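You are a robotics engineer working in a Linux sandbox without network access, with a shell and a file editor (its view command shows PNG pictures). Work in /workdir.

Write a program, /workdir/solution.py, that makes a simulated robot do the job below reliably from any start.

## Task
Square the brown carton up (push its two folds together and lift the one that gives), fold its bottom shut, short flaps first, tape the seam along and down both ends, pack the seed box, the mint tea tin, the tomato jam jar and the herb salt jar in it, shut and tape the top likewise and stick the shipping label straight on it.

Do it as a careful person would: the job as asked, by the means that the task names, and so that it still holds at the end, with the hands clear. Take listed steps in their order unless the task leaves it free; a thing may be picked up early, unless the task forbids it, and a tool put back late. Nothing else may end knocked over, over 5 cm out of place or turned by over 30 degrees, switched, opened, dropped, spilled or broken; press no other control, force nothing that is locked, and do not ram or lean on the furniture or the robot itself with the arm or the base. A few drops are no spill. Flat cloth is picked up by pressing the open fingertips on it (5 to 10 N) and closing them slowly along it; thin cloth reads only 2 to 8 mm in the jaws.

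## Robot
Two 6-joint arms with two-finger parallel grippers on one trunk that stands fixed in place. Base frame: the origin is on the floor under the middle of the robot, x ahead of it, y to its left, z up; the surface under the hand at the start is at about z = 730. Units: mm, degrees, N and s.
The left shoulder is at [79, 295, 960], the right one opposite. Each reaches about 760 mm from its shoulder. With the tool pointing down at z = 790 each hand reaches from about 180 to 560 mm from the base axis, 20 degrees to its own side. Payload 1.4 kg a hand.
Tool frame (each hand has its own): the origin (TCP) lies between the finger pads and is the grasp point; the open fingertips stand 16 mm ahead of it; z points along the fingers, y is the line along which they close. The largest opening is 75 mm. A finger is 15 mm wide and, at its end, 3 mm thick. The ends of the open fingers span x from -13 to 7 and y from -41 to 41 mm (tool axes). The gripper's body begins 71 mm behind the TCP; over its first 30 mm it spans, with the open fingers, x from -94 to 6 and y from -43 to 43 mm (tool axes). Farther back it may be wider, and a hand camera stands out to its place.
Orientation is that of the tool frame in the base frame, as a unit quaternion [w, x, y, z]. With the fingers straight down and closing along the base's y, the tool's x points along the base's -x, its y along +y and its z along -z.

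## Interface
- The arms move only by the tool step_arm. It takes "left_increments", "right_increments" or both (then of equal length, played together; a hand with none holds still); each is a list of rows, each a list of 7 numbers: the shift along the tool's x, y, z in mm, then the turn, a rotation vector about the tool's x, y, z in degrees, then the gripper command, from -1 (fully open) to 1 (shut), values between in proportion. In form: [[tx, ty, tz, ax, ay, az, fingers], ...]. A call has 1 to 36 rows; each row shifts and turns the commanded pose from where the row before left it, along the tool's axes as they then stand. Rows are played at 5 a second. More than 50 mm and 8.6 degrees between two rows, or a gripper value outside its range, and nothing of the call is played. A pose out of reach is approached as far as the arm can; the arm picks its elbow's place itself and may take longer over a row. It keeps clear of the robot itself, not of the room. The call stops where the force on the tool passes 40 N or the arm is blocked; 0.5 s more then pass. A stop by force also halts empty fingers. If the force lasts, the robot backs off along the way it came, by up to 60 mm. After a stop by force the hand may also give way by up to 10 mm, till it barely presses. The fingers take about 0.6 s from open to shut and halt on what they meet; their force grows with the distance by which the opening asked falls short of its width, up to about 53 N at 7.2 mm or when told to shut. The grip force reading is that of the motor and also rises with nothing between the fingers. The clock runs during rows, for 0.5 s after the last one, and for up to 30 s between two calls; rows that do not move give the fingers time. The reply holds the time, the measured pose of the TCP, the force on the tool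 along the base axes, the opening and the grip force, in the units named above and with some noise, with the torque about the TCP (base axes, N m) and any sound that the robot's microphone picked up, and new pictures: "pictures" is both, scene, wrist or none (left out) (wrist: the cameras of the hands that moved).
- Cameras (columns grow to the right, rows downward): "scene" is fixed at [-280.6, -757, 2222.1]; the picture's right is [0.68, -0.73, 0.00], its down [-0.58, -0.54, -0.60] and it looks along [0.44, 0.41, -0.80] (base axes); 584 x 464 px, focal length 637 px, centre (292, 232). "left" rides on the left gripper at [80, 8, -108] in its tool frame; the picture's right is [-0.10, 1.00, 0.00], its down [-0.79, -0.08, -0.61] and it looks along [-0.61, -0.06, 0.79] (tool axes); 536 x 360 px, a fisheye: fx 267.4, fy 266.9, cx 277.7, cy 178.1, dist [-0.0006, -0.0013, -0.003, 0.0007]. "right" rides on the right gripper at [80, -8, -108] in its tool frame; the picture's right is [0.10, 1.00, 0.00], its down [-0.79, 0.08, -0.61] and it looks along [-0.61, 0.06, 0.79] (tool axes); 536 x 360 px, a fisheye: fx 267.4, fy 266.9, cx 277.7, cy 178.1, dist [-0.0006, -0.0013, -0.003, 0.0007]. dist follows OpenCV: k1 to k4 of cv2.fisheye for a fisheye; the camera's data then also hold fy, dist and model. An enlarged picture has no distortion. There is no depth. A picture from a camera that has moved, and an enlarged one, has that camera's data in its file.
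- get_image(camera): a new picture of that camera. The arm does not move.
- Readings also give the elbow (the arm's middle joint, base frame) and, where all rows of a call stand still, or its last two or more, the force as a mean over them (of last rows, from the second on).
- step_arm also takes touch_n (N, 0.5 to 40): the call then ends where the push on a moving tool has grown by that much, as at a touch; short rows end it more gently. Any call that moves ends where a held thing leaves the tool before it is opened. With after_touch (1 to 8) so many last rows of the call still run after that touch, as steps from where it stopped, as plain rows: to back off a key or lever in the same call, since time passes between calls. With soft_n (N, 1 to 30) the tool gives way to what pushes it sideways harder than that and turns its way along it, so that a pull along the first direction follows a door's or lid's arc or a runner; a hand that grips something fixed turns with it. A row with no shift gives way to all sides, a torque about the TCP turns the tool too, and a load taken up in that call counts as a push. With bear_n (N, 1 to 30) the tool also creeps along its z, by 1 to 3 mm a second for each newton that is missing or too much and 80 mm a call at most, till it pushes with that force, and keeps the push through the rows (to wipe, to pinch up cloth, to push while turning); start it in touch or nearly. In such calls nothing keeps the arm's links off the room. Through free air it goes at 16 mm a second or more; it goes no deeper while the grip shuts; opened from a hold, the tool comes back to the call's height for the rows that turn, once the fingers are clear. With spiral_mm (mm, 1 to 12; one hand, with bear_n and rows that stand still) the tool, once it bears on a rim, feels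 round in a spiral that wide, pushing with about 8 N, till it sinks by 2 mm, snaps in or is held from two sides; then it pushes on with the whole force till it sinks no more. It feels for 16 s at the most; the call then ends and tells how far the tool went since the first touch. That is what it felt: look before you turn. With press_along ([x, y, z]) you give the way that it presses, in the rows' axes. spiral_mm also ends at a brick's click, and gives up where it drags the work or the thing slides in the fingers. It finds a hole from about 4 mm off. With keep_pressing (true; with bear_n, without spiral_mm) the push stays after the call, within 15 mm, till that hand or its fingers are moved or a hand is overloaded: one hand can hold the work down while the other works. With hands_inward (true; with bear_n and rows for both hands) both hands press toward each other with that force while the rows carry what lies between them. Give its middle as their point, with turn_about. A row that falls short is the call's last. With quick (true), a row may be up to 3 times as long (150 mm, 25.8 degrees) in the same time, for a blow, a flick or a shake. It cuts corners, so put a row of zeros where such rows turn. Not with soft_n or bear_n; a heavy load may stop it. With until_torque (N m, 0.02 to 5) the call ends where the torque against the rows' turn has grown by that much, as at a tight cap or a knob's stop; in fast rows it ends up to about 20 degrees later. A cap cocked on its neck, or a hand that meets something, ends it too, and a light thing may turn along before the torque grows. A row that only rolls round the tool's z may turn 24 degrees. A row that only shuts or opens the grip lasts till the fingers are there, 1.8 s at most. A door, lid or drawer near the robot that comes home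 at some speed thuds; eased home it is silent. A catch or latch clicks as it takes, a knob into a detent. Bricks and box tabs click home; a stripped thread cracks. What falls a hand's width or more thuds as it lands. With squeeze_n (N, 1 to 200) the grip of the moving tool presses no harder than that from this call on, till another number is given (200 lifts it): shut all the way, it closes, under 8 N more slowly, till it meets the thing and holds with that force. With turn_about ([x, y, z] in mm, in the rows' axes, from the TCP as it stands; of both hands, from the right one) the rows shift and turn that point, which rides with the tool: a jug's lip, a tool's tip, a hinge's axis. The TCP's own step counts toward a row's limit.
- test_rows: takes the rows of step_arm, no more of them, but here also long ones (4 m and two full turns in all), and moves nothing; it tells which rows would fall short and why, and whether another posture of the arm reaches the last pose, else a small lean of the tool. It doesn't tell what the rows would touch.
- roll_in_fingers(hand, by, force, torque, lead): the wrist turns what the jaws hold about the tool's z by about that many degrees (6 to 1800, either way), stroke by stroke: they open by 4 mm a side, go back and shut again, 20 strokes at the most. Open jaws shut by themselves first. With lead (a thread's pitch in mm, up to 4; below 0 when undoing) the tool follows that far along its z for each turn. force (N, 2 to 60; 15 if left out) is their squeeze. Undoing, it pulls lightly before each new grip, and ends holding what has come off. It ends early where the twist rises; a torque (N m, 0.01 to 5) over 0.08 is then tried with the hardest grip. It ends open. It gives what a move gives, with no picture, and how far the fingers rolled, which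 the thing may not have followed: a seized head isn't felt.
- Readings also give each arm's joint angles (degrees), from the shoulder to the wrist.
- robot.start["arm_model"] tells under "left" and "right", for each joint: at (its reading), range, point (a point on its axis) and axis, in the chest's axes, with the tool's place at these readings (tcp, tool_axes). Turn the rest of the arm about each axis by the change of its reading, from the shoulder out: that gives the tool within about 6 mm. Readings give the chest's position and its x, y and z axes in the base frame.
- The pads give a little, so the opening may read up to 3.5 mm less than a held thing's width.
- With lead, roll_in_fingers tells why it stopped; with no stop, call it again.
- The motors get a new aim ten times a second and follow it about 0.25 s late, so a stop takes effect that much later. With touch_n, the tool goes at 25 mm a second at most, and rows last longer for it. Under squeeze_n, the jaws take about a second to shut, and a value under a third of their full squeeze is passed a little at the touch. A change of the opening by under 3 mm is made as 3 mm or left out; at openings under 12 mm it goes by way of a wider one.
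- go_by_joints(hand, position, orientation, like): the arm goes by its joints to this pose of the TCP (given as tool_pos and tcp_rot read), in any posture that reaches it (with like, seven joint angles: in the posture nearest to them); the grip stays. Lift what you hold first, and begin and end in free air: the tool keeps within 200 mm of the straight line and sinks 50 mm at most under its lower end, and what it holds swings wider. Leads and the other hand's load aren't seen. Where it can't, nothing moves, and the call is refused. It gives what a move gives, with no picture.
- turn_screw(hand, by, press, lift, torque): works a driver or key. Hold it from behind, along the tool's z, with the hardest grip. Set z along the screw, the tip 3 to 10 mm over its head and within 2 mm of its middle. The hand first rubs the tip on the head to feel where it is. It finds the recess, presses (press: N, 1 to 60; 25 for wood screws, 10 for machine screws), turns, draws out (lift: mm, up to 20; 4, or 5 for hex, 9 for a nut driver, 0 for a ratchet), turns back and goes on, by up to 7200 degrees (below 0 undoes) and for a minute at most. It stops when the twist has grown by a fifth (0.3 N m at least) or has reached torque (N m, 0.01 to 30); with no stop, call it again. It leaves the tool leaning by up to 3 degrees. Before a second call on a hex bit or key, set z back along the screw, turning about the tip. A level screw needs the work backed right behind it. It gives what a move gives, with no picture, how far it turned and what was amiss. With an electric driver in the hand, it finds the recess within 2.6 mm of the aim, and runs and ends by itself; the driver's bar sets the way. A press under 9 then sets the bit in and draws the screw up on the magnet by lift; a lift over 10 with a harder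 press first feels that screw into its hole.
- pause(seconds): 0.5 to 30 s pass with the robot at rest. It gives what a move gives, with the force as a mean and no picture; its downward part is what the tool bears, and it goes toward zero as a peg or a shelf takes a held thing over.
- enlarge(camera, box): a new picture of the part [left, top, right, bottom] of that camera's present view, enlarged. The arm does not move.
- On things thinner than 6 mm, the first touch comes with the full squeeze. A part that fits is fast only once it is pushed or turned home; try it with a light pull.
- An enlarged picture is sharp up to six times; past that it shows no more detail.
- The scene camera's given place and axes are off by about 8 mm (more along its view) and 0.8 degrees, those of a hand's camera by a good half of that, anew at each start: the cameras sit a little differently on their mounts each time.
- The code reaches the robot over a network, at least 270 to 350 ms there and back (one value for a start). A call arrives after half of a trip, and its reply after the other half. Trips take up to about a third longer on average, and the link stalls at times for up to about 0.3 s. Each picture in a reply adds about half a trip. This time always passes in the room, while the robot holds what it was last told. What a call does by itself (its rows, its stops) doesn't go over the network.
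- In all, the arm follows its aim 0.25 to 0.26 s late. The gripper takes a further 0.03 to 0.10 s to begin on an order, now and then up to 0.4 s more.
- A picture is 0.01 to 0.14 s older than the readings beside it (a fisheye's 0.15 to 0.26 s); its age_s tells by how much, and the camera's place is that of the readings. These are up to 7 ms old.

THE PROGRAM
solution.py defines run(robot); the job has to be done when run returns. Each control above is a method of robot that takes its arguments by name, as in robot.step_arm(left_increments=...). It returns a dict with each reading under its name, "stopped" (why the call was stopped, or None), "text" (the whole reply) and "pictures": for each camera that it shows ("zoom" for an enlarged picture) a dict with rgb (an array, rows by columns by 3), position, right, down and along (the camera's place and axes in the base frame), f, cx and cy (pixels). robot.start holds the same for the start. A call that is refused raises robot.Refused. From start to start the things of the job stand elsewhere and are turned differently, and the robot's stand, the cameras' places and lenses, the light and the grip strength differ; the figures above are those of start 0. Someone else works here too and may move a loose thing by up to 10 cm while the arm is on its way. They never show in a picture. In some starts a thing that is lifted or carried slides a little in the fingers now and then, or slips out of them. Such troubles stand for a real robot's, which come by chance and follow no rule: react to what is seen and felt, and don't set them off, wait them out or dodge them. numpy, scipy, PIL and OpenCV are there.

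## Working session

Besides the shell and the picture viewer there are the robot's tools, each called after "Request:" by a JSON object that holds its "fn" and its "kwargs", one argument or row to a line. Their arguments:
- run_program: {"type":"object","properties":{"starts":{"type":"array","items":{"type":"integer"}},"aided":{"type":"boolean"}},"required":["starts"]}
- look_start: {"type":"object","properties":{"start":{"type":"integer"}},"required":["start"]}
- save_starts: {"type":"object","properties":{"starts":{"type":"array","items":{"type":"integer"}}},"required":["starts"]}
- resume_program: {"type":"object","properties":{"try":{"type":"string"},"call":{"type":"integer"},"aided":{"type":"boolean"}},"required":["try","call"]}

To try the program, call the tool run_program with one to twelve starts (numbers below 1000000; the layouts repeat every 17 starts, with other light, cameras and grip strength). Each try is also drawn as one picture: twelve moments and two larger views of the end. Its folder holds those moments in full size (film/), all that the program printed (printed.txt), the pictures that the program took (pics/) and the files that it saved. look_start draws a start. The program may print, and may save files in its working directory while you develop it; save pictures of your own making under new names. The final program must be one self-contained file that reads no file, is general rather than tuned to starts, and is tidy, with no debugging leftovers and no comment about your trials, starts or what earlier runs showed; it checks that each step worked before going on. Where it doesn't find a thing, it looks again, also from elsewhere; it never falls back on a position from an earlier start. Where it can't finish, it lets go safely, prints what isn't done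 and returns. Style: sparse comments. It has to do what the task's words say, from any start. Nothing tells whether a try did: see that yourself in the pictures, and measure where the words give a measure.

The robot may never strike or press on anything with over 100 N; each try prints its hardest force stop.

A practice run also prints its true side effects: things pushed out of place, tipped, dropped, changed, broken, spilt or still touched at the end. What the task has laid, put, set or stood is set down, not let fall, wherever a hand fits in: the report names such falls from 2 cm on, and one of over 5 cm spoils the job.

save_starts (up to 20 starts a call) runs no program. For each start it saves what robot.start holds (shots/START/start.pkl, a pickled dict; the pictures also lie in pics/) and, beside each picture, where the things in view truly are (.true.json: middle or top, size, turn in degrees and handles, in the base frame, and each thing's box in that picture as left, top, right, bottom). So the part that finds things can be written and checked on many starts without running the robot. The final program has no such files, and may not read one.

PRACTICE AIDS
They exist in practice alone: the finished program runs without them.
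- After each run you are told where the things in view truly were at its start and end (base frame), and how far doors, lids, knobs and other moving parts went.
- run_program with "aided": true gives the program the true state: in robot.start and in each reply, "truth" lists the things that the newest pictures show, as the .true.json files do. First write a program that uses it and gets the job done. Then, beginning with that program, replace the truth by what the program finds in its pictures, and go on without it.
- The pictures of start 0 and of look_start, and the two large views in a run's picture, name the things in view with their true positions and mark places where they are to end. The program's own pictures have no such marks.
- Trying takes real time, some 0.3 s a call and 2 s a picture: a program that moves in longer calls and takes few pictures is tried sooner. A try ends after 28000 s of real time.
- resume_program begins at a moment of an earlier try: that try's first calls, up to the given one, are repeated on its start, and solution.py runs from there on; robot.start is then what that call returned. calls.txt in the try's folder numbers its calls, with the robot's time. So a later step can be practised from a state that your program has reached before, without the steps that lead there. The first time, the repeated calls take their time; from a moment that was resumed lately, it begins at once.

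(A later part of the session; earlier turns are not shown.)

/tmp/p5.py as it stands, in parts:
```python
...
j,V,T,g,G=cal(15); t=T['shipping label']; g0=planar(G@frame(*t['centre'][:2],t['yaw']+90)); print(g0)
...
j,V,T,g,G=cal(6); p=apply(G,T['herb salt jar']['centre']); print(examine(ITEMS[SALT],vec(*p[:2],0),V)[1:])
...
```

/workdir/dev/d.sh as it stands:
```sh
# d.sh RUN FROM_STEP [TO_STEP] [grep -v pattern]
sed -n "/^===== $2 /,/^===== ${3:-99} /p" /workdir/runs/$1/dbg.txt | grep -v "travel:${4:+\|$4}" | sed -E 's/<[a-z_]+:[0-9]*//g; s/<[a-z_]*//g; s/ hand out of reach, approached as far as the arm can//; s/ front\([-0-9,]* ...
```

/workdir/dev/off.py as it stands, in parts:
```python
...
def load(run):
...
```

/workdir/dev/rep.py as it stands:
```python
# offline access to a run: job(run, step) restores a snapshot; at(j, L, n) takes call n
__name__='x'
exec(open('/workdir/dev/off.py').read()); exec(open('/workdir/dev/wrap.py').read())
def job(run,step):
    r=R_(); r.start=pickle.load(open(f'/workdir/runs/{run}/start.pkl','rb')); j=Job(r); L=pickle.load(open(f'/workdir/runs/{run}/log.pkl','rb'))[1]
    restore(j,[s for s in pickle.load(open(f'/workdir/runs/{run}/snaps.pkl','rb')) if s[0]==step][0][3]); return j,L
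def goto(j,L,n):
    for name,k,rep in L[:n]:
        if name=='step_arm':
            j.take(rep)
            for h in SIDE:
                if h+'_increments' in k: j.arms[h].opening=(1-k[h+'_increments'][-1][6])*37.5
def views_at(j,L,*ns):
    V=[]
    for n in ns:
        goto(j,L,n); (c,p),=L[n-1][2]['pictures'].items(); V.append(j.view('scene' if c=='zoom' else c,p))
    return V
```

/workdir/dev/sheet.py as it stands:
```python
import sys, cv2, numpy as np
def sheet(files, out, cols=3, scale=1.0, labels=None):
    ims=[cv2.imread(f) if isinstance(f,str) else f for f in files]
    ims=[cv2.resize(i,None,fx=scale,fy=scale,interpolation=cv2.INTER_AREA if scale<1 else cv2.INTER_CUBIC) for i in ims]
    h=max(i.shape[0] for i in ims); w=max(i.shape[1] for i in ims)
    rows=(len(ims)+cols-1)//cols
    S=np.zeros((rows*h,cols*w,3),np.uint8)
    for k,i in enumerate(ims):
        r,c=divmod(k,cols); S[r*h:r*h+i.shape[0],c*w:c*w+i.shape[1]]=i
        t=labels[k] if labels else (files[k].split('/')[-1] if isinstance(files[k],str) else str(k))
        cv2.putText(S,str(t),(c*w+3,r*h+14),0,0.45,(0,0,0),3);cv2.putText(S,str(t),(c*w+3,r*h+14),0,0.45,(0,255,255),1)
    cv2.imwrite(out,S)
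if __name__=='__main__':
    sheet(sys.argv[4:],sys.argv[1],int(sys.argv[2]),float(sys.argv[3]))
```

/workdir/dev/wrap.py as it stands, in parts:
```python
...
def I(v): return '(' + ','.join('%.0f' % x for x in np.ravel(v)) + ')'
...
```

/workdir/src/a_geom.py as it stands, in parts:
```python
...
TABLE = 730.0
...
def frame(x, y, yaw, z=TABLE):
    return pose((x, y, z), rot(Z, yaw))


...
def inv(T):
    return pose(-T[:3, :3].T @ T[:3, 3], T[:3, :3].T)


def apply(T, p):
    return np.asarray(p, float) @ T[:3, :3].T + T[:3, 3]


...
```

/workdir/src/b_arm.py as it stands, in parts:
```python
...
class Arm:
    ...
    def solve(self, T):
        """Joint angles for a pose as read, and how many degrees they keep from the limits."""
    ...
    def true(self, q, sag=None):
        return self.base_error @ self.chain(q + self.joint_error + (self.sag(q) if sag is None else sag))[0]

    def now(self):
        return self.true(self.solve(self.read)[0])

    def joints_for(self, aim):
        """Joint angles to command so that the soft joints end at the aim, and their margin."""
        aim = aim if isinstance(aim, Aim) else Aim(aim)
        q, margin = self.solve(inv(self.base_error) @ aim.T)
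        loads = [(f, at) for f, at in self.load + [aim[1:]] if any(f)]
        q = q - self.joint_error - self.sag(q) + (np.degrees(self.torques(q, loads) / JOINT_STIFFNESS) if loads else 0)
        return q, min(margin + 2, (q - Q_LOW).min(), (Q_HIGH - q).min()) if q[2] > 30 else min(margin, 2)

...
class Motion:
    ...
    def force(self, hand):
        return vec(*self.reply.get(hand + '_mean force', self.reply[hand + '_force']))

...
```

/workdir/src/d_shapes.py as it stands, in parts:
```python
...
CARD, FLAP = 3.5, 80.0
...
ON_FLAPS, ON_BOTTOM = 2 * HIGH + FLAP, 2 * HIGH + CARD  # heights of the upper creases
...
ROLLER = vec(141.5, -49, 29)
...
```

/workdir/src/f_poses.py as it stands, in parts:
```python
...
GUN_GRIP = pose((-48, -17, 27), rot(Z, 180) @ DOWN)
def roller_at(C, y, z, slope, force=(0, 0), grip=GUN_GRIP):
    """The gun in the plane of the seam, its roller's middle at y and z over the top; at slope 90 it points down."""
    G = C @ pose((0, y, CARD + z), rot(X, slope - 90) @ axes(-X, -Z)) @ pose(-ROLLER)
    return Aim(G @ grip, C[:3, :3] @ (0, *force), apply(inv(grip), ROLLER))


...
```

```bash
cd /workdir; W=170 sh dev/d.sh 062_start7 1 6 'fit \|pic '
```

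```text
===== 1 square the carton up call 55
place_for (393,-207,13)
  58 t177 open_up:1528 L(368,-84,742) f(-1,1,1) w0 R(458,-485,740) f(-0,0,1) w0 
  59 t179 open_up:1529 L(366,-80,728) f(-0,1,1) w0 R(456,-485,729) f(-3,2,11) w0 
  60 t182 open_up:1530 L(376,-105,731) f(-2,6,2) w0 
  61 t185 open_up:1531 L(376,-108,731) f(3,3,-1) w0 R(456,-481,729) f(-0,-5,12) w0 
  62 t189 open_up:1532 L(374,-107,776) f(1,3,-1) w0 
  63 t192 open_up:1534 L(373,-112,779) f(-6,20,0) w0 R(453,-476,727) f(1,-15,13) w0 
  64 t195 open_up:1534 L(373,-112,779) f(-5,22,1) w0 R(453,-475,727) f(0,-18,14) w0 
  65 t197 open_up:1534 L(373,-115,782) f(-5,24,1) w0 R(453,-474,727) f(1,-20,12) w0 
  66 t199 open_up:1534 L(371,-117,783) f(-5,27,3) w0 R(453,-473,727) f(1,-24,13) w0 
  67 t206 open_up:1537 L(371,-107,737) f(-1,6,0) w0 R(454,-444,829) f(5,-10,4) w0 
  68 t214 open_up:1539 L(380,-134,840) f(2,3,-4) w0 R(412,-292,875) f(3,-6,4) w0 
  70 t235 open_up:1541 L(375,-102,733) f(-2,2,1) w0 R(441,-394,867) f(-3,2,-1) w0 
  71 t237 open_up:1542 L(367,-60,848) f(1,-1,-1) w0 R(449,-435,930) f(-3,2,-1) w0 
BOX (399,-236,13,92) true (413,-230,814) yaw14 sq93 (0,0,-0,0,0,-0,0,0)
===== 2 stand it bottom up call 76
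place_for (320,-150,0)
option left 60
  80 t283 stand_up:1570 L(243,-195,908) f(-0,-0,1) w75 
  81 t285 stand_up:1571 L(289,-251,895) f(-1,3,1) w75 
  82 t288 stand_up:1572 L(301,-249,927) f(0,-0,-1) w3 
  83 t293 stand_up:1573 L(346,-138,1038) f(1,-2,-1) w3 
  84 t295 stand_up:1574 L(349,-136,1016) f(-0,0,0) w3 
  85 t297 stand_up:1575 L(352,-137,1016) f(-0,-0,0) w24 
  86 t300 stand_up:1576 L(413,-137,970) f(-3,2,-1) w24 
  87 t302 stand_up:1577 L(413,-137,971) f(-3,2,-1) w44 
  88 t304 stand_up:1578 L(412,-85,1021) f(3,-2,1) w44 
BOX (332,-137,1,87,2,1,-5,-0) true (344,-136,861) yaw1 sq87 (-5,0,-0,2,0,-0,0,0)
===== 3 fold the bottom shut call 92
place_for (380,-150,0)
option left 0
option right -8
option left 0
option right -8
  96 t330 hold_sides:1651 L(333,-12,876) f(-1,1,1) w0 R(339,-258,878) f(2,-2,-0) w0 
  97 t332 hold_sides:1652 L(334,-17,881) f(-3,10,-0) w0 R(338,-253,879) f(1,-10,1) w0 
  98 t336 settle:1665 L(383,-30,881) f(-0,7,1) w0 R(384,-265,882) f(-0,-8,1) w0 
  99 t338 settle:1666 L(390,4,882) f(2,-2,-1) w0 R(389,-305,883) f(-2,2,1) w0 
BOX (380,-147,-0,87,2,2,-6,-1) true (392,-145,861) yaw0 sq87 (-5,0,-0,1,0,-0,0,0)
place_for (380,-147,-0)
option left 0
option right 8
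  106 t361 fold_short:1605 L(380,-2,961) f(1,1,1) w40 R(379,-291,961) f(0,-1,1) w40 
  108 t366 fold_short:1606 L(380,-89,896) f(-0,-1,4) w40 R(379,-204,894) f(-1,1,3) w40 
  110 t370 fold_short:1607 L(384,-51,959) f(3,-3,0) w40 R(381,-246,958) f(2,-1,1) w40 
  112 t372 rise:368 L(388,-54,1003) f(-3,2,-1) w40 R(384,-245,997) f(-1,1,-1) w40 
BOX (381,-146,2,88,-0,117,-5,70) true (393,-144,861) yaw3 sq88 (-5,0,-2,1,56,-0,59,0)
place_for (381,-146,2)
option left 75
  121 t402 fold_long:1618 L(462,-63,966) f(-4,2,-1) w18 R(356,-84,968) f(0,-0,2) w0 
  122 t404 fold_long:1619 L(463,-63,966) f(-1,1,2) w3 
  123 t407 fold_long:1620 L(459,-64,967) f(4,-0,2) w3 R(355,-81,910) f(-1,-2,6) w0 
  124 t411 fold_long:1621 L(420,-65,949) f(1,0,1) w3 
  125 t413 fold_long:1622 R(361,-81,998) f(0,-0,-1) w0 
  126 t417 fold_long:1623 L(404,-67,923) f(-0,-1,2) w3 R(410,-151,968) f(-0,0,1) w0 
  127 t419 fold_long:1624 R(409,-150,932) f(-1,0,3) w0 
  128 t421 fold_long:1625 L(405,-66,923) f(-1,0,1) w14 
  129 t423 fold_long:1626 L(393,-19,923) f(1,-1,-3) w14 
  130 t426 fold_long:1627 R(403,-152,912) f(2,1,21) w0 L(358,-16,1024) f(-1,0,-2) w44 
  131 t429 fold_long:1628 L(306,-102,1024) f(-2,1,0) w44 
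  132 t431 fold_long:1629 L(307,-104,975) f(0,0,1) w44 
  133 t438 fold_long:1631 L(367,-105,928) f(-5,9,27) w44 
  134 t443 fold_long:1632 R(410,-154,986) f(0,-0,-1) w0 L(382,-104,996) f(-0,-1,-2) w44 
BOX (384,-148,-0,88,48,94,55,88) true (397,-146,861) yaw0 sq88 (53,0,46,1,89,-0,89,0)
===== 4 tape the bottom call 136
place_for (380,-150,31)
option left 0
option right -8
option left 0
option right -8
  141 t464 hold_sides:1651 L(388,-25,876) f(-2,2,0) w0 R(388,-268,877) f(2,-1,0) w0 
  142 t466 hold_sides:1652 L(388,-29,880) f(0,8,0) w0 R(388,-263,879) f(0,-8,-0) w0 
  143 t470 settle:1665 L(323,-46,884) f(-3,5,2) w0 R(447,-246,880) f(2,-5,0) w0 
  144 t472 settle:1666 L(307,-17,885) f(1,-3,-1) w0 R(468,-278,883) f(-3,2,-0) w0 
BOX (381,-148,32,89,49,88,55,88) true (394,-146,861) yaw33 sq88 (53,0,46,0,89,-0,89,0)
place_for (381,-148,32)
NOTE gun (477,-631,-13) 0.43 true (489,-630,759) 77
  151 t490 take_gun:1710 R(409,-631,743) f(-1,0,1) w60 
  152 t494 take_gun:1711 R(409,-630,742) f(-2,1,1) w22 
  153 t495 shift_gun:1733 R(409,-627,752) f(0,0,-6) w22 
  154 t498 lay_gun:1720 R(421,-661,754) f(-4,4,-3) w22 
  155 t500 lay_gun:1721 R(420,-660,744) f(-0,-1,-2) w22 
  156 t501 lay_gun:1724 R(421,-659,742) f(-4,4,2) w22 
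  157 t503 lay_gun:1725 R(422,-659,742) f(-2,2,1) w55 
NOTE gun (473,-619,24) 1.00 true (488,-615,759) 114
  158 t505 lay_gun:1727 R(424,-662,821) f(0,-0,-2) w55 
NOTE gun (473,-617,24) 0.66 true (488,-615,759) 114
  162 t517 take_gun:1710 R(439,-646,741) f(0,0,1) w60 
  163 t521 take_gun:1711 R(440,-649,742) f(-2,2,1) w22 
  164 t523 fetch_gun:1775 R(441,-649,785) f(-0,-1,-6) w22 
GUN Fit(values=array([0., 0., 0., 0., 0., 0.]), quality=np.float64(0.0), points=np.int64(0), doubt=array([4.7, 2.8, 4.7, 1.9, 3.8, 1.9]))
option left 32
option left (-130, 56)
  169 t541 lay_tape:1809 L(347,-93,945) f(1,-1,4) w60 
  170 t544 lay_tape:1810 L(347,-90,910) f(1,-2,14) w40 
  171 t546 lay_tape:1811 R(539,-369,1008) f(1,-0,-3) w22 
  172 t549 lay_tape:1812 R(529,-350,1004) f(4,-6,-5) w22 
  173 t552 lay_tape:1814 R(522,-337,1069) f(1,-4,-4) w22 heard: rip, rip
  174 t556 lay_tape:1815 R(492,-290,1101) f(2,-1,1) w22 
  175 t563 lay_tape:1816 R(423,-177,1112) f(2,-1,2) w22 heard: rip, rip
  176 t565 lay_tape:1817 L(350,-95,962) f(1,-1,-1) w40 
  177 t568 lay_tape:1818 L(398,-47,953) f(-0,-1,1) w0 
  178 t570 lay_tape:1819 L(396,-49,919) f(-0,0,1) w0 
  179 t572 lay_tape:1820 L(397,-46,908) f(-3,0,9) w0 
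  180 t580 lay_tape:1821 R(274,67,1068) f(0,-1,-1) w22 heard: rip, rip, rip, rip, rip
  181 t582 lay_tape:1824 R(268,74,1065) f(-0,-3,-4) w22 
  182 t583 lay_tape:1824 R(264,80,1065) f(0,-3,-4) w22 
  183 t585 lay_tape:1824 R(262,84,1065) f(0,-3,-4) w22 
  184 t587 lay_tape:1824 R(258,90,1062) f(0,-3,-4) w22 
  185 t588 lay_tape:1824 R(254,95,1064) f(1,-3,-4) w22 
  186 t590 lay_tape:1824 R(252,101,1064) f(0,-3,-4) w22 
  187 t592 lay_tape:1824 R(249,104,1063) f(-0,-5,-4) w22 
  188 t594 lay_tape:1824 R(248,105,1063) f(-1,-8,-6) w22 
  189 t597 lay_tape:1827 R(266,78,1044) f(-2,4,-4) w22 
  190 t600 lay_tape:1828 R(265,77,1008) f(-2,3,-2) w22 
  191 t602 lay_tape:1830 R(265,77,995) f(-2,3,-2) w22 
  192 t605 lay_tape:1831 R(286,43,1026) f(-2,5,-5) w22 heard: snap
  193 t609 lay_tape:1832 R(303,14,1148) f(-0,0,-7) w22 
  194 t614 lay_tape:1833 R(548,-381,1124) f(-3,2,-5) w22 L(402,-51,982) f(-0,-0,-1) w0 
  197 t626 lay_gun:1720 R(439,-648,756) f(0,1,-3) w22 
  198 t628 lay_gun:1721 R(439,-648,744) f(-0,1,-2) w22 
  199 t629 lay_gun:1724 R(440,-648,742) f(-1,2,3) w22 
  200 t631 lay_gun:1725 R(438,-647,740) f(0,0,1) w55 
NOTE gun (473,-617,24) 1.00 true (488,-611,759) 114
  201 t633 lay_gun:1727 R(440,-651,820) f(-0,-1,-1) w55 
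BOX (389,-147,34,89,87,90,90,90) true (401,-144,861) yaw35 sq88 (90,2,90,1,90,-0,90,0)
===== 5 turn the carton upright call 203
place_for (389,-147,34)
option left 12
option right -8
  207 t654 hold_sides:1651 L(285,-68,851) f(-2,2,0) w0 R(420,-273,847) f(3,-1,-1) w0 
  208 t656 hold_sides:1652 L(288,-71,855) f(-5,9,-0) w0 R(419,-267,850) f(6,-7,0) w0 
  209 t658 turn_over:1679 L(288,-71,854) f(-6,8,-0) w0 R(419,-267,850) f(6,-8,0) w0 
  210 t661 turn_over:1680 L(327,-46,927) f(-5,6,-2) w0 R(460,-241,928) f(1,-5,-1) w0 
  211 t664 turn_over:1681 L(324,-45,867) f(-4,5,1) w0 R(455,-240,867) f(3,-5,0) w0 
  212 t668 turn_over:1682 L(302,-56,813) f(-1,3,1) w0 R(441,-258,814) f(3,-2,-2) w0 
  213 t670 turn_over:1679 L(305,-60,817) f(-5,9,0) w0 R(438,-254,814) f(6,-8,-0) w0 
  214 t673 turn_over:1680 L(329,-45,871) f(-5,6,-2) w0 R(464,-238,869) f(4,-6,-1) w0 
  215 t676 turn_over:1681 L(328,-42,826) f(-4,5,1) w0 R(460,-237,828) f(3,-5,0) w0 
  216 t680 turn_over:1682 L(303,-4,891) f(-0,-1,-2) w0 R(490,-280,894) f(-4,2,-1) w0 
BOX (389,-144,35,93,-0,2,2,1) true (402,-141,782) yaw35 sq88 (90,1,90,1,90,-0,90,1)
```

```bash
cd /workdir; cat dev/off.py; cat > /tmp/tb.py <<'E'
import pickle,sys,collections
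st,L=pickle.load(open(f'/workdir/runs/{sys.argv[1]}/log.pkl','rb'))
t=0;rows=0;ncall=0;npic=0;gaps=[]
for i,(n,k,r) in enumerate(L):
    c=r.get('clock',None)
    if n=='step_arm':
        m=max(len(v) for kk,v in k.items() if 'incr' in kk); rows+=m; ncall+=1
        exp=m/5+0.5+0.35
    elif n=='pause': exp=k['seconds']
    else: npic+=1; exp=0.5
    if c is not None:
        gaps.append((c-t-exp,i+1,n)); t=c
print('clock',t,'rows',rows,rows/5,'calls',ncall,'pics',npic,'extra',sum(g[0] for g in gaps))
print([(round(g[0],1),g[1]) for g in sorted(gaps,reverse=True)[:30]])
print('median extra',sorted(g[0] for g in gaps if g[2]=='step_arm')[ncall//2])
print([ (n, r.get('clock')) for n,k,r in L if n!='step_arm'][:8])
E
python3 /tmp/tb.py 062_start7; sed -n 1,12p runs/062_start7/calls.txt | cut -c1-200
```

```text
import glob
exec(''.join(open(f).read() for f in sorted(glob.glob('/workdir/src/*.py'))))
import pickle,sys,time; sys.path.insert(0,'/workdir/dev')
from sheet import sheet
np.set_printoptions(precision=1,suppress=True,linewidth=170)
class R_: pass
def load(run):
    r=R_(); r.start,L=pickle.load(open(f'/workdir/runs/{run}/log.pkl','rb')); j=Looking(r); V=[]; T={t['name']:t for t in r.start.get('truth',[])}
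    for n,k,rep in L:
        T.update({t['name']:t for t in rep.get('truth',[])})
        if n=='step_arm':
            j.take(rep)
            for h in SIDE:
                if h+'_increments' in k: j.arms[h].opening=(1-k[h+'_increments'][-1][6])*37.5
        elif n=='get_image':
            V.append(j.view(k['camera'],rep['pictures'][k['camera']])); V[-1].truth={t['name']:t for t in rep.get('truth',[])}
    return j,V,T
def draw(v,shapes,around='plain',scale=1):
    im=np.ascontiguousarray((v.image*210).clip(0,255).astype(np.uint8)[...,::-1]); im=cv2.resize(im,None,fx=scale,fy=scale,interpolation=cv2.INTER_CUBIC)
    for parts in shapes:
        i,l,o=contour(parts,v,5)
        for p in v.project(points_on(parts,i,l)): cv2.circle(im,((p+.5)*scale).astype(int).tolist(),0,(0,0,255),1)
        for p in Edges(parts,v,5,10,around).pixels: cv2.circle(im,((p+.5)*scale).astype(int).tolist(),1,(0,255,0),-1)
    return im
def cal(s):
    j,V,T=load(f'060_start{s}'); e,g=pickle.load(open(f'/tmp/cal{s}.pkl','rb'))
    for h,a in j.arms.items(): a.set_errors(e[h])
    for v in V: v.follow()
    c=T['brown carton']; G=frame(*g)@inv(frame(*c['centre'][:2],c['yaw']+90))
    return j,V,T,g,G
def crop(v,p,r,size=220,shapes=(),around='plain'):
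    u=v.project(vec(*p)); d=np.linalg.norm(v.T[:3,3]-p); k=size/2/(r*v.f[0]/d)
    im=(v.image*210).clip(0,255).astype(np.uint8)[...,::-1]
    im=cv2.warpAffine(im,np.array([[k,0,size/2-k*u[0]],[0,k,size/2-k*u[1]]]),(size,size),flags=cv2.INTER_CUBIC)
    for parts in shapes:
        i,l,o=contour(parts,v,3)
        for q in v.project(points_on(parts,i,l)): cv2.circle(im,((q-u)*k+size/2).astype(int).tolist(),0,(255,0,255),1)
        for q in Edges(parts,v,4,6,around).pixels: cv2.circle(im,((q-u)*k+size/2).astype(int).tolist(),1,(0,255,0),-1)
    return im
def best_views(V,p,n):
    return sorted([v for v in V if v.shows('plain',vec(*p)[None])[1][0]>0.9],key=lambda v:np.linalg.norm(v.T[:3,3]-p))[:n]
clock 695.9 rows 2068 413.6 calls 179 pics 42 extra 118.14999999999999
[(30.7, 35), (20.7, 78), (3.7, 94), (2.5, 139), (2.5, 117), (2.0, 76), (1.8, 92), (1.6, 162), (1.6, 104), (1.5, 148), (1.4, 29), (1.3, 119), (1.2, 1), (1.2, 14), (1.2, 151), (1.2, 220), (1.1, 163), (1.1, 205), (1.0, 69), (1.0, 10), (1.0, 17), (0.9, 112), (0.9, 38), (0.9, 8), (0.9, 19), (0.8, 33), (0.8, 12), (0.8, 27), (0.8, 31), (0.8, 49)]
median extra 0.15000000000000568
[('get_image', None), ('get_image', None), ('get_image', None), ('get_image', None), ('get_image', None), ('get_image', None), ('get_image', None), ('get_image', None)]
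1 3.5 s step_arm
2 6.5 s step_arm
3 6.8 s get_image
4 9.8 s step_arm
5 10.2 s get_image
6 13.7 s step_arm
7 14.2 s get_image
8 18.8 s step_arm
9 19.4 s get_image
10 23.6 s step_arm
11 24.0 s get_image
12 28.9 s step_arm
```

```bash
cd /workdir; sed -n '/^class View/,$p' src/c_vision.py
```

```text
class View:
    """One picture with its camera; a hand's camera follows the calibration of its arm."""

    def __init__(self, picture, arm=None, robot_balls=(), correction=pose()):
        self.T = correction @ pose(picture['position'], axes(np.asarray(picture['along']), np.asarray(picture['right'])))
        self.f, self.centre = vec(picture['f'], picture.get('fy', picture['f'])), vec(picture['cx'], picture['cy']) - 0.5
        self.lens = np.r_[picture['dist'][::-1], 1] if picture.get('model') == 'fisheye' else None
        self.arm, self.rgb, self.maps = arm, np.asarray(picture['rgb'], np.float32), {}
        if arm:
            self.q = arm.solve(self.T @ inv(arm.mount))[0]
            self.sag = arm.sag(self.q)
            self.follow()
        self.seen = self.unhidden(robot_balls)
        self.balance()

    def follow(self):
        self.T = self.arm.true(self.q, self.sag) @ self.arm.camera

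    def project(self, points):
        q = apply(inv(self.T), points)
        if self.lens is None:
            return q[..., :2] / np.maximum(q[..., 2:], 1e-3) * self.f + self.centre
        r = np.maximum(np.linalg.norm(q[..., :2], axis=-1, keepdims=True), 1e-9)
        angle = np.minimum(np.arctan2(r, q[..., 2:]), 1.6)
        return q[..., :2] / r * angle * np.polyval(self.lens, angle ** 2) * self.f + self.centre

    def on_level(self, pixels, z):
        m = (pixels - self.centre) / self.f
        r = angle = np.maximum(np.linalg.norm(m, axis=-1, keepdims=True), 1e-9)
        if self.lens is None:
            angle = np.arctan(r)
        else:
            for _ in range(3):
                angle = r / np.polyval(self.lens, angle ** 2)
        ray = np.concatenate([m / r * np.sin(angle), np.cos(angle)], -1) @ self.T[:3, :3].T
        return self.T[:3, 3] + ray * (z - self.T[2, 3]) / np.minimum(ray[..., 2:], -1e-3)

    def unhidden(self, balls):
        height, width = self.rgb.shape[:2]
        seen = np.ones((height, width), np.float32)
        if self.lens is not None:
            v, u = np.mgrid[:height, :width]
            seen[(np.hypot(u - self.centre[0], v - self.centre[1]) > self.f[0] * 0.98)] = 0
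        for ball in balls:
            away = np.linalg.norm(ball[:3] - self.T[:3, 3])
            if away > 2 * ball[3] and (ball[:3] - self.T[:3, 3]) @ self.T[:3, 2] > 0.1 * away:
                radius = self.f[0] * np.arcsin(ball[3] / away) * 1.15 + 3
                cv2.circle(seen, self.project(ball[:3]).astype(int).tolist(), int(radius), 0, -1)
        if self.lens is None:
            for part in BODY:
                corners = part.corners()
                corners[:, 2] = corners[:, 2].clip(800, self.T[2, 3] - 300)
                cv2.fillConvexPoly(seen, cv2.convexHull(self.project(corners).clip(-2e4, 2e4).astype(np.int32)), 0)
        return seen

    def balance(self):
        v, u = np.mgrid[:self.rgb.shape[0]:4, :self.rgb.shape[1]:4]
        spot, colour = self.on_level(np.stack([u, v], -1), TABLE), self.rgb[::4, ::4]
        table = (abs(spot[..., 0] - 550) < 350) & (abs(spot[..., 1] + 150) < 550) & (self.seen[::4, ::4] > 0)
        colour = colour[table] if table.sum() > 200 else colour.reshape(-1, 3)
        least = colour.min(1)
        white = np.median(colour[least >= 0.85 * np.percentile(least, 97)], 0)
        self.image = cv2.GaussianBlur(self.rgb, (0, 0), 0.6) / np.maximum(white, 1)
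        self.hsv = cv2.cvtColor(self.image.astype(np.float32), cv2.COLOR_RGB2HSV)
        self.hsv[..., 0] = wrap(self.hsv[..., 0])

    def map(self, colour):
        """1 where the picture has one of the named colours."""
        if colour not in self.maps:
            found = [cv2.inRange(self.hsv, *map(tuple, np.transpose(COLOURS[c]).astype(float))) for c in colour.split()]
            self.maps[colour] = (np.max(found, 0) > 0) * self.seen
        return self.maps[colour]

    @staticmethod
    def sample(image, pixels):
        flat = pixels.reshape(-1, 2).astype(np.float32)
        padded = np.resize(flat, (len(flat) // 1000 + 1, 1000, 2))
        values = cv2.remap(image, padded, None, cv2.INTER_LINEAR).reshape(-1, *image.shape[2:])
        return values[:len(flat)].reshape(*pixels.shape[:-1], *image.shape[2:])

    def sees(self, points, image=None):
        near = self.arm is None or np.linalg.norm(points - self.T[:3, 3], axis=-1) < 620
        return self.sample(self.seen if image is None else image, self.project(points)) * near

    def shows(self, colour, points):
        return self.sees(points, self.map(colour)), self.sees(points)


def share(views, colour, points):
    """For each point, the share of the views that see it in which it has the colour; nan if none does."""
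    hits, seen = np.sum([v.shows(colour, points) for v in views], 0)
    return np.where(seen > 0.5, hits / np.maximum(seen, 0.5), np.nan)


def contour(parts, view, step):
    """Points on the outline of the parts as the view sees it: part index, point in that part, outward direction."""
    eye, found = view.T[:3, 3], []
    for index, part in enumerate(parts):
        normals, offsets = part.planes
        facing, n = normals @ eye > offsets, len(part.outline)
        low, high = (np.c_[part.outline, np.full(n, z)] for z in (part.z0, part.z1))
        local_eye, middle = apply(inv(part.T), eye), (low + high).mean(0) / 2
        for i in range(n):
            j = (i + 1) % n
            for a, b, neighbour in ((low[i], low[j], n), (high[i], high[j], n + 1), (low[j], high[j], j)):
                length = np.linalg.norm(b - a)
                if facing[i] != facing[neighbour] and length > 4:
                    out = unit(np.cross(b - a, a - local_eye))
                    out = part.T[:3, :3] @ out * np.sign(out @ (a - middle))
                    count = int(length / step) + 1
                    found += [(index, *(a + (b - a) * (k + 0.5) / count), *out) for k in range(count)]
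    found = np.array(found).reshape(-1, 7)
    index, local, out = found[:, 0].astype(int), found[:, 1:4], found[:, 4:]
    points = points_on(parts, index, local)
    beside = points + out * np.linalg.norm(points - eye, axis=1, keepdims=True) * 3 / view.f[0]
    keep = view.sees(beside) * view.sees(2 * points - beside) > 0.9
    for part, ray in itertools.product(parts, (beside - eye, points + 0.2 * out - eye)):
        keep &= ~part.blocks(eye, eye + 4 * ray)
    return index[keep], local[keep], out[keep]


def points_on(parts, index, local):
    T = np.array([p.T for p in parts])[index]
    return np.einsum('nij,nj->ni', T[:, :3, :3], local) + T[:, :3, 3]


class Edges:
    """Where a view shows the outline of the parts, sought up to so many mm to either side."""

    def __init__(self, parts, view, reach, step, around='plain'):
        self.view = view
        index, local, out = contour(parts, view, step)
        points = points_on(parts, index, local)
        pixels = view.project(points)
        along = view.project(points + np.cross(out, unit(points - view.T[:3, 3]))) - pixels
        normal = unit(along[:, ::-1] * (-1, 1))
        scale = ((view.project(points + out) - pixels) * normal).sum(1)
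        normal, scale = normal * np.sign(scale)[:, None], abs(scale)
        limit = np.maximum(reach * scale, 3)
        s = np.arange(-int(limit.max(initial=3)) - 4, int(limit.max(initial=3)) + 4.1, 0.5)
        line = pixels[:, None] + s[:, None] * normal[:, None]
        inside, colours = np.zeros(line.shape[:2]), np.array([parts[i].colour for i in index])
        for colour in set(colours):
            inside[colours == colour] = view.sample(view.map(colour), line[colours == colour])
        outside = view.sample(view.map(around), line)
        window = lambda a, shifts: sum(a[:, 8 + k:len(s) - 8 + k] for k in shifts) / len(shifts)
        score = window(inside, range(-6, -1)) * window(outside, range(2, 7)) * (abs(s[8:-8]) <= limit[:, None])
        good = score.max(1, initial=0) > 0.6
        at = s[8:-8][(np.where(score > 0.6, score - 0.3 * abs(s[8:-8]) / limit[:, None], -9)).argmax(1)]
        for _ in range(2):
            across = view.sample(view.image, pixels[:, None] + (at[:, None] + np.arange(-3.5, 3.6, 0.5))[..., None] * normal[:, None])
            inner, outer = across[:, :3].mean(1, keepdims=True), across[:, -3:].mean(1, keepdims=True)
            mix = ((across[:, 3:-3] - outer) * (inner - outer)).sum(2) / np.maximum(((inner - outer) ** 2).sum(2), 1e-4)
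            at = at + mix.clip(0, 1).sum(1) * 0.5 - 2.25
        beyond = len(s) // 2 + 5
        self.tried = (good | (inside[:, beyond] + outside[:, beyond] > 0.5)).sum()
        self.index, self.local, self.normal, self.scale = index[good], local[good], normal[good], scale[good]
        self.pixels = (pixels + at[:, None] * normal)[good]

    def errors(self, parts):
        return ((self.view.project(points_on(parts, self.index, self.local)) - self.pixels) * self.normal).sum(1)


Fit = namedtuple('Fit', 'values quality points doubt')


def fit(shape, guess, views, slack, reach=(25, 12, 5), step=10, around='plain', start=None):
    """Lay the outline of shape(values) on the views; quality is the share of it that they confirm."""
    guess, slack = np.array(guess, float), np.array(slack, float)
    values = guess if start is None else np.array(start, float)
    for r in reach:
        edges = [Edges(shape(values), v, r, step, around) for v in views]

        def misfit(v):
            parts = shape(v)
            return np.concatenate([e.errors(parts) / np.hypot(1, e.scale) for e in edges] + [(v - guess) / slack])

        result = least_squares(misfit, values, loss='cauchy', f_scale=max(r / 4, 1), max_nfev=10, x_scale=slack)
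        values = result.x
    close = sum((abs(e.errors(shape(values))) < 1 + 2.5 * e.scale).sum() for e in edges)
    doubt = np.sqrt(np.diag(np.linalg.inv(result.jac.T @ result.jac / 9 + np.diag(slack ** -2))))
    return Fit(values, close / max(sum(e.tried for e in edges), 1), close, doubt)


def filled(parts, views, spots, yaw):
    """How well the views show each part's colour inside it, with the parts set at the spots."""
    shares = []
    for p in parts:
        middle = p.outline.mean(0)
        inner = [middle + k * (c - middle) for c in p.outline[::max(len(p.outline) // 4, 1)] for k in (0.45, 0.8)]
        inner = apply(pose(R=rot(Z, yaw)) @ p.T, np.c_[inner, np.resize(np.linspace(p.z0, p.z1, 5)[1:4], len(inner))])
        shares.append(np.nan_to_num(share(views, p.colour, spots[:, None] + inner), nan=0.3).mean(1))
    return np.mean(np.sqrt(shares), 0) ** 2


def likely_places(parts, views, spots, yaws, count=3, apart=25):
    """Where (x, y, yaw) on the table the views show the parts' colours inside them and bare table around."""
    hull = cv2.convexHull(corners_of(parts)[:, :2].astype(np.float32))[:, 0]
    ring = [a + t * (b - a) for a, b in zip(hull, np.roll(hull, -1, 0)) for t in np.arange(0, 1, 40 / np.linalg.norm(b - a))]
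    ring = np.c_[ring + unit(ring - hull.mean(0)) * 14, np.zeros(len(ring))][::max(len(ring) // 16, 1)]
    found, places = [], []
    for yaw in yaws:
        score = filled(parts, views, spots, yaw)
        top = np.argsort(-score)[:max(len(spots) // 5, 40)]
        bare = np.nan_to_num(share(views, 'plain', spots[top, None] + ring @ rot(Z, yaw).T), nan=0.4).mean(1)
        found += [(s, *spot[:2], yaw) for s, spot in zip(score[top] * (1 + bare), spots[top])]
    for _, *place in sorted(found, reverse=True):
        if all(np.linalg.norm(np.subtract(place, p)) > apart for p in places):
            places.append(vec(*place))
            if len(places) == count:
                break
    return places


# ---------------------------------------------------------------- calibration

PEAKS = np.array([(5.5, -39, 15.2), (5.5, 39, 15.2)])


def fingertips(views):
    """Where a hand's pictures show the peaks of its open fingers."""
    found = [[], []]
    for view, k in itertools.product(views, (0, 1)):
        u, v = view.project(apply(view.T @ inv(view.arm.mount), PEAKS[k])).astype(int)
        patch = cv2.resize(view.rgb[v - 26:v + 44, u - 26:u + 27], None, fx=4, fy=4, interpolation=cv2.INTER_CUBIC).max(2)
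        dark = patch < (np.percentile(patch, 6) + np.percentile(patch[:40], 50)) / 2
        blobs = cv2.connectedComponents(dark.astype(np.uint8))[1]
        rows, columns = np.nonzero(blobs == np.bincount(blobs[-1], dark[-1]).argmax())
        if rows.min() > 8:
            found[k].append((vec(columns[rows < rows.min() + 8].mean(), rows.min()) + 0.5) / 4 - 26.5 + (u, v))
    return np.array([np.median(f, 0) if f else (np.nan, np.nan) for f in found])


def calibrate(arms, views, shape, guess):
    """Find the errors of both arms, and the place of a thing of known shape, from the hands' views of it."""
    spread = np.tile(np.repeat((4, 0.5, 1.2, 2.2, 5, 0.35), 3), 2)
    own = [[v for v in views if v.arm is arm] for arm in arms]
    peaks = [fingertips(v) for v in own]

    def use(values):
        for k, arm in enumerate(arms):
            arm.set_errors(values[18 * k:18 * k + 18])
        for view in views:
            view.follow()
        return shape(values[36:])

    def misfit(values):
        parts = use(values)
        tips = [v.project(apply(v.T @ inv(v.arm.camera), PEAKS)) - p for (v, *_), p in zip(own, peaks)]
        return np.r_[np.concatenate([e.errors(parts) for e in edges]) * 0.4, np.nan_to_num(tips).ravel() * 0.6, values[:36] / spread / 2]

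    values = np.r_[np.zeros(36), guess]
    for reach in (45, 25, 12, 6, 4, 3):
        parts = use(values)
        edges = [Edges(parts, view, reach, 10) for view in views]
        values = least_squares(misfit, values, loss='soft_l1', f_scale=max(reach / 25, 0.25), max_nfev=8, x_scale='jac').x
    parts = use(values)
    close = sum((abs(e.errors(parts)) < 2).sum() for e in edges)
    return Fit(values[36:], close / max(sum(e.tried for e in edges), 1), close, None)
```

```bash
cd /workdir; cat > /tmp/r1.py <<'E'
exec(open('/workdir/dev/rep.py').read())
for run,box,rng in (('062_start7',(381,-148,32),range(171,195)),):
    j,L=job(run,4); C=frame(*box,TABLE+ON_FLAPS)
    for n in rng:
        goto(j,L,n); G=inv(C)@j.right.now()@inv(GUN_GRIP); p=apply(G,ROLLER)-CARD*Z
        print(n,I(p),'slope %.0f'%np.degrees(np.arctan2(-G[2,0],-G[1,0])),'f',I(C[:3,:3].T@j.force('right')), 'q',I(j.right.solve(j.right.read)[0]))
    for sl,y in ((39,110),(39,130),(60,110),(85,0),(120,-130)):
        a=roller_at(C,y,12,sl); q=j.right.joints_for(a)[0]
        print(sl,[I(apply(inv(C)@j.right.true(j.right.joints_for(roller_at(C,y,12,sl,f))[0])@inv(GUN_GRIP),ROLLER)*10-apply(inv(C)@j.right.true(q)@inv(GUN_GRIP),ROLLER)*10) for f in ((1,0),(0,1))])
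E
python3 /tmp/r1.py; W=170 sh dev/d.sh 062_start15 2 5 'fit \|pic \|hold_sides\|option\|_gun' | tail -75
```

```text
171 (-1,-147,-54) slope 120 f (0,-0,-3) q (-28,20,122,-54,31,30)
172 (-0,-124,-56) slope 121 f (0,-7,-5) q (-26,18,126,-57,32,31)
173 (2,-120,1) slope 117 f (-1,-4,-4) q (-25,7,123,-44,34,29)
174 (-2,-112,7) slope 101 f (2,-2,1) q (-18,-8,128,-32,40,11)
175 (-1,-33,6) slope 84 f (1,-1,2) q (10,-31,140,-22,69,-5)
176 (-1,-33,6) slope 85 f (2,-1,3) q (10,-31,140,-22,69,-4)
177 (-1,-33,6) slope 85 f (1,-1,3) q (10,-31,140,-22,69,-4)
178 (-1,-33,6) slope 85 f (1,-1,4) q (10,-31,140,-22,69,-4)
179 (-1,-33,6) slope 85 f (2,-1,2) q (10,-31,140,-22,69,-4)
180 (11,133,-6) slope 47 f (-0,-1,-1) q (81,-5,137,-46,138,-41)
181 (8,141,-9) slope 47 f (-2,-2,-4) q (83,-3,135,-45,139,-41)
182 (8,147,-9) slope 46 f (-1,-3,-4) q (83,-2,134,-45,140,-41)
183 (8,152,-9) slope 46 f (-1,-3,-4) q (84,-1,133,-45,141,-41)
184 (7,158,-11) slope 46 f (-2,-3,-4) q (85,0,132,-45,141,-41)
185 (7,165,-10) slope 46 f (-1,-3,-4) q (85,1,131,-45,142,-41)
186 (8,172,-10) slope 46 f (-1,-3,-4) q (86,2,130,-45,143,-41)
187 (6,175,-10) slope 46 f (-3,-4,-4) q (87,3,129,-45,144,-41)
188 (3,177,-11) slope 46 f (-6,-6,-6) q (87,4,128,-45,145,-41)
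189 (-3,124,-13) slope 38 f (1,4,-4) q (85,4,134,-49,145,-48)
190 (-3,124,-49) slope 38 f (-1,4,-2) q (85,9,138,-59,145,-48)
191 (-2,123,-62) slope 38 f (-0,4,-2) q (85,11,140,-63,145,-48)
192 (-0,121,-58) slope 52 f (1,6,-5) q (79,-3,144,-54,138,-35)
193 (4,159,42) slope 75 f (-0,0,-7) q (71,-22,129,-21,130,-14)
194 (-0,-190,43) slope 110 f (-1,3,-5) q (-28,10,104,-27,31,20)
39 ['(25,68,-24)', '(5,-25,35)']
39 ['(25,69,-25)', '(4,-25,34)']
60 ['(21,88,-8)', '(15,-8,27)']
85 ['(-9,87,-5)', '(30,-5,38)']
120 ['(-23,76,25)', '(3,25,29)']
  112 t397 rise:368 L(422,-58,1004) f(-3,2,-2) w40 R(390,-257,997) f(-0,0,-2) w40 
BOX (398,-152,-4,88,1,67,-5,65) true (400,-156,861) yaw-5 sq88 (-5,0,0,1,57,0,58,0)
place_for (398,-152,-4)
  121 t430 fold_long:1618 L(491,-80,968) f(-4,2,-0) w18 R(380,-90,970) f(1,-0,2) w0 
  122 t432 fold_long:1619 L(491,-80,968) f(-4,2,0) w3 
  123 t435 fold_long:1620 L(487,-79,969) f(3,-1,4) w3 R(380,-87,912) f(-1,-1,5) w0 
  124 t438 fold_long:1621 L(449,-77,952) f(0,-0,3) w3 
  125 t441 fold_long:1622 R(384,-89,1000) f(1,1,-2) w0 
  126 t444 fold_long:1623 L(432,-78,924) f(1,0,3) w3 R(425,-163,967) f(0,-1,1) w0 
  127 t446 fold_long:1624 R(423,-164,932) f(1,-1,3) w0 
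  128 t448 fold_long:1625 L(434,-77,925) f(-1,1,1) w14 
  129 t450 fold_long:1626 L(429,-26,927) f(0,-2,-2) w14 
  130 t453 fold_long:1627 R(417,-166,912) f(1,-0,20) w0 L(393,-20,1025) f(-0,0,-2) w44 
  131 t456 fold_long:1628 L(331,-102,1023) f(-1,1,1) w44 
  132 t458 fold_long:1629 L(333,-102,974) f(-1,0,1) w44 
  133 t464 fold_long:1631 L(389,-112,933) f(-5,7,31) w44 
  134 t469 fold_long:1632 R(425,-167,988) f(0,0,-1) w0 L(408,-111,996) f(-0,0,-1) w44 
BOX (405,-155,-8,88,46,100,53,88) true (406,-162,861) yaw-9 sq88 (53,1,45,-1,89,0,89,0)
===== 4 tape the bottom call 136
place_for (410,-165,31)
  142 t496 settle:1665 L(361,-62,885) f(-5,8,2) w0 R(478,-266,883) f(3,-7,3) w0 
  143 t499 settle:1666 L(341,-30,880) f(0,-2,-1) w0 R(497,-298,886) f(-3,2,0) w0 
BOX (415,-166,31,89,47,88,54,88) true (416,-172,861) yaw30 sq88 (53,1,45,-1,89,0,89,0)
place_for (415,-166,31)
NOTE gun (512,-461,357) 0.50 true (505,-469,759) 86
NOTE gun (494,-438,80) 1.00 true (488,-449,759) 168
NOTE gun (491,-437,79) 0.55 true (488,-449,759) 168
GUN Fit(values=array([-0. , -1. , -0.4,  0. ,  0.4, -0.7]), quality=np.float64(0.5833333333333334), points=np.int64(7), doubt=array([4.2, 2.2, 3.9, 1.9, 2.9, 1.5]))
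  167 t564 lay_tape:1809 L(388,-109,944) f(2,-2,4) w60 
  168 t567 lay_tape:1810 L(384,-107,910) f(1,-0,16) w39 
  169 t569 lay_tape:1811 R(569,-396,1005) f(-1,-0,-2) w22 
  170 t572 lay_tape:1812 R(559,-378,1006) f(3,-6,-6) w22 
  171 t574 lay_tape:1814 R(552,-364,1070) f(3,-5,-3) w22 heard: rip
  172 t579 lay_tape:1815 R(522,-316,1101) f(2,-1,1) w22 
  173 t585 lay_tape:1816 R(454,-201,1112) f(2,-0,2) w22 
  174 t587 lay_tape:1817 L(389,-116,967) f(-2,4,-1) w40 
  175 t590 lay_tape:1818 L(439,-67,956) f(-6,2,-0) w0 
  176 t592 lay_tape:1819 L(436,-67,914) f(6,-3,0) w0 
  177 t594 lay_tape:1820 L(444,-57,885) f(2,-1,0) w0 
  178 t601 lay_tape:1821 R(310,44,1067) f(-2,-5,-3) w22 heard: snap
  179 t603 lay_tape:1824 R(308,45,1067) f(-3,-11,-7) w22 
  180 t605 lay_tape:1824 R(307,46,1067) f(-3,-13,-6) w22 
  181 t606 lay_tape:1824 R(303,53,1069) f(-3,-11,-5) w22 
  182 t608 lay_tape:1824 R(300,57,1069) f(-3,-11,-4) w22 
  183 t610 lay_tape:1824 R(296,62,1070) f(-4,-10,-4) w22 
  184 t611 lay_tape:1824 R(292,72,1069) f(-4,-10,-5) w22 
  185 t613 lay_tape:1824 R(289,77,1069) f(-4,-10,-5) w22 
  186 t614 lay_tape:1824 R(285,83,1070) f(-4,-9,-4) w22 
  187 t618 lay_tape:1827 R(300,58,1048) f(-4,-0,-2) w22 
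  188 t620 lay_tape:1828 R(305,48,1005) f(0,1,-3) w22 
  189 t622 lay_tape:1830 R(304,48,993) f(-0,0,-2) w22 
  190 t625 lay_tape:1831 R(327,10,1021) f(1,3,-5) w22 
  191 t629 lay_tape:1832 R(341,-9,1148) f(0,0,-6) w22 
  192 t634 lay_tape:1833 R(574,-409,1126) f(-3,1,-5) w22 L(440,-69,985) f(-4,2,-1) w0 
!! stopped in row 31 (right hand): the arm was blocked; the commanded pose is now the measured one
Traceback (most recent call last):
  File "solution.py", line 2019, in develop
    step()
    ~~~~^^
  File "solution.py", line 1842, in tape
    if action():
       ~~~~~~^^
  File "solution.py", line 420, in travel
    self.play({hand: [dense[i] for i in rows[:-1]] + dense[-1:] * (hold + 1)})
    ~~~~~~~~~^^^^^^^^^^^^^^^^^^^^^^^^^^^^^^^^^^^^^^^^^^^^^^^^^^^^^^^^^^^^^^^^^
  File "solution.py", line 1975, in wrapped
    try: r = f(*a, **k)
             ~^^^^^^^^^
  File "solution.py", line 344, in play
    raise (Slipped if 'left the tool' in stopped else Trouble)(stopped)
>.Trouble: stopped in row 31 (right hand): the arm was blocked; the commanded pose is now the measured one
```

```bash
cd /workdir; W=170 sh dev/d.sh 062_start4 1 5 'fit \|hold_sides\|option\|_gun' | tail -75
```

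```text
  92 t272 open_up:1539 L(414,-75,844) f(2,4,-2) w0 R(408,-234,875) f(2,-8,5) w0 
  94 t292 open_up:1541 L(419,-37,731) f(-2,2,1) w0 R(407,-341,865) f(-4,0,-0) w0 
  95 t294 open_up:1542 L(423,6,844) f(-1,-2,-2) w0 R(412,-381,927) f(-2,0,-0) w0 
BOX (413,-165,-0,92) true (414,-158,814) yaw1 sq93 (0,0,0,0,0,0,1,-0)
===== 2 stand it bottom up call 99
place_for (380,-165,-8)
  103 t337 stand_up:1570 L(268,-87,905) f(-0,0,2) w75 
  104 t340 stand_up:1571 L(302,-151,893) f(-1,2,1) w75 
  105 t342 stand_up:1572 L(312,-153,929) f(0,-1,-1) w3 
  106 t347 stand_up:1573 L(405,-155,1037) f(-4,3,-3) w3 
  107 t349 stand_up:1574 L(410,-156,1017) f(-1,0,1) w3 
  108 t351 stand_up:1575 L(410,-156,1013) f(0,-0,1) w24 
  109 t354 stand_up:1576 L(475,-166,973) f(-4,3,-2) w24 
  110 t356 stand_up:1577 L(474,-167,973) f(-1,0,-0) w45 
  111 t358 stand_up:1578 L(479,-111,1016) f(1,-2,-0) w45 
BOX (384,-158,-7,86,2,-0,-5,-4) true (384,-152,861) yaw-6 sq86 (-5,0,0,2,0,0,1,-0)
===== 3 fold the bottom shut call 115
  119 t385 true_up:1592 L(307,-94,958) f(2,-2,0) w30 R(455,-220,959) f(5,-1,1) w30 
      pic 120 (384,-152,861) yaw-6 sq86 (-5,0,0,2,0,0,1,-0)
  121 t388 true_up:1593 L(308,-95,959) f(0,-1,-0) w3 R(456,-221,960) f(-0,-0,-0) w3 
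      pic 122 (382,-152,862) yaw-6 sq85 (-2,0,1,1,0,0,1,-0)
  123 t393 true_up:1594 L(305,-117,959) f(-3,3,0) w3 R(456,-196,960) f(4,-1,1) w3 
      pic 124 (381,-150,862) yaw-6 sq102 (-1,0,1,1,0,0,1,-0)
  125 t395 true_up:1595 L(307,-104,959) f(3,-4,2) w3 R(456,-212,961) f(-2,1,-1) w3 
      pic 126 (381,-152,862) yaw-6 sq93 (-2,0,1,1,0,0,1,-0)
  127 t397 true_up:1596 L(307,-104,959) f(1,-2,0) w30 R(457,-212,961) f(-2,1,-1) w30 
      pic 128 (383,-152,861) yaw-6 sq93 (-4,0,1,1,0,0,1,-0)
  129 t399 true_up:1597 L(310,-107,1013) f(-3,2,-2) w30 R(461,-213,1013) f(-3,1,-2) w30 
      pic 130 (383,-152,861) yaw-6 sq93 (-4,0,1,1,0,0,1,-0)
BOX (384,-153,-7,93,2,1,-4,6) true (383,-152,861) yaw-6 sq93 (-4,0,1,1,0,0,1,-0)
  138 t429 true_up:1592 L(306,-98,958) f(2,-2,1) w30 R(457,-205,959) f(3,-1,1) w30 
      pic 139 (383,-152,861) yaw-6 sq93 (-4,0,1,1,0,0,1,-0)
  140 t432 true_up:1593 L(306,-100,959) f(1,-0,0) w3 R(456,-204,960) f(1,-1,0) w3 
      pic 141 (380,-152,862) yaw-6 sq93 (-2,0,1,1,0,0,1,-0)
  142 t436 true_up:1594 L(308,-94,958) f(2,-3,-0) w3 R(457,-211,961) f(-2,1,-0) w3 
      pic 143 (382,-152,863) yaw-6 sq90 (-2,0,1,1,0,0,1,-0)
  144 t438 true_up:1595 L(306,-96,959) f(-3,4,0) w3 R(456,-206,961) f(1,-1,1) w3 
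      pic 145 (380,-150,864) yaw-6 sq91 (-1,0,0,1,0,0,1,-0)
  146 t440 true_up:1596 L(306,-96,959) f(0,0,-0) w30 R(457,-206,961) f(0,-0,0) w30 
      pic 147 (382,-151,861) yaw-6 sq91 (-4,0,0,1,0,0,1,-0)
  148 t442 true_up:1597 L(310,-103,1013) f(-3,2,-2) w30 R(462,-207,1013) f(-3,1,-1) w30 
      pic 149 (382,-151,861) yaw-6 sq91 (-4,0,0,1,0,0,1,-0)
BOX (383,-152,-7,91,2,3,-4,4) true (382,-151,861) yaw-6 sq91 (-4,0,0,1,0,0,1,-0)
place_for (380,-135,0)
  159 t474 settle:1665 L(378,-17,879) f(0,7,1) w0 R(380,-251,881) f(0,-7,1) w0 
  160 t477 settle:1666 L(389,19,881) f(1,-1,-1) w0 R(385,-292,882) f(-2,1,0) w0 
BOX (379,-134,0,84,2,1,-4,-0) true (378,-132,861) yaw1 sq84 (-4,0,0,1,0,0,1,-0)
place_for (379,-134,0)
  167 t500 fold_short:1605 L(376,13,958) f(0,-0,1) w40 R(376,-280,958) f(-0,-1,0) w40 
      pic 168 (378,-132,861) yaw1 sq84 (-4,0,0,1,0,0,1,-0)
!! stopped in row 16 (right hand): the force on the tool passed its limit at 50 N (the readings are from after the stop); the commanded pose is now the measured one
  169 t504 fold_short:1606 L(360,-36,904) f(-1,4,-1) w40 R(396,-200,940) f(-1,-5,14) w40 
      pic 170 (356,-139,861) yaw31 sq59 (-31,0,-5,1,13,0,50,-0)
Traceback (most recent call last):
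  File "solution.py", line 2019, in develop
    step()
    ~~~~^^
  File "solution.py", line 1643, in fold_shut
    self.fold_short()
    ~~~~~~~~~~~~~~~^^
  File "solution.py", line 1606, in fold_short
    self.both(push, [(0, 0), (15, 2), (30, 3), (45, 3), (60, 3), (75, 3), (90, 3), (most, 3)], mm=10, hold=2)
    ~~~~~~~~~^^^^^^^^^^^^^^^^^^^^^^^^^^^^^^^^^^^^^^^^^^^^^^^^^^^^^^^^^^^^^^^^^^^^^^^^^^^^^^^^^^^^^^^^^^^^^^^^
  File "solution.py", line 1495, in both
  File "solution.py", line 359, in move
    self.play({h: p + p[-1:] * hold for h, p in paths.items()}, openings)
    ~~~~~~~~~^^^^^^^^^^^^^^^^^^^^^^^^^^^^^^^^^^^^^^^^^^^^^^^^^^^^^^^^^^^^
  File "solution.py", line 1975, in wrapped
    try: r = f(*a, **k)
             ~^^^^^^^^^
  File "solution.py", line 344, in play
    raise (Slipped if 'left the tool' in stopped else Trouble)(stopped)
>.Trouble: stopped in row 16 (right hand): the force on the tool passed its limit at 50 N (the readings are from after the stop); the commanded pose is now the measured o
```

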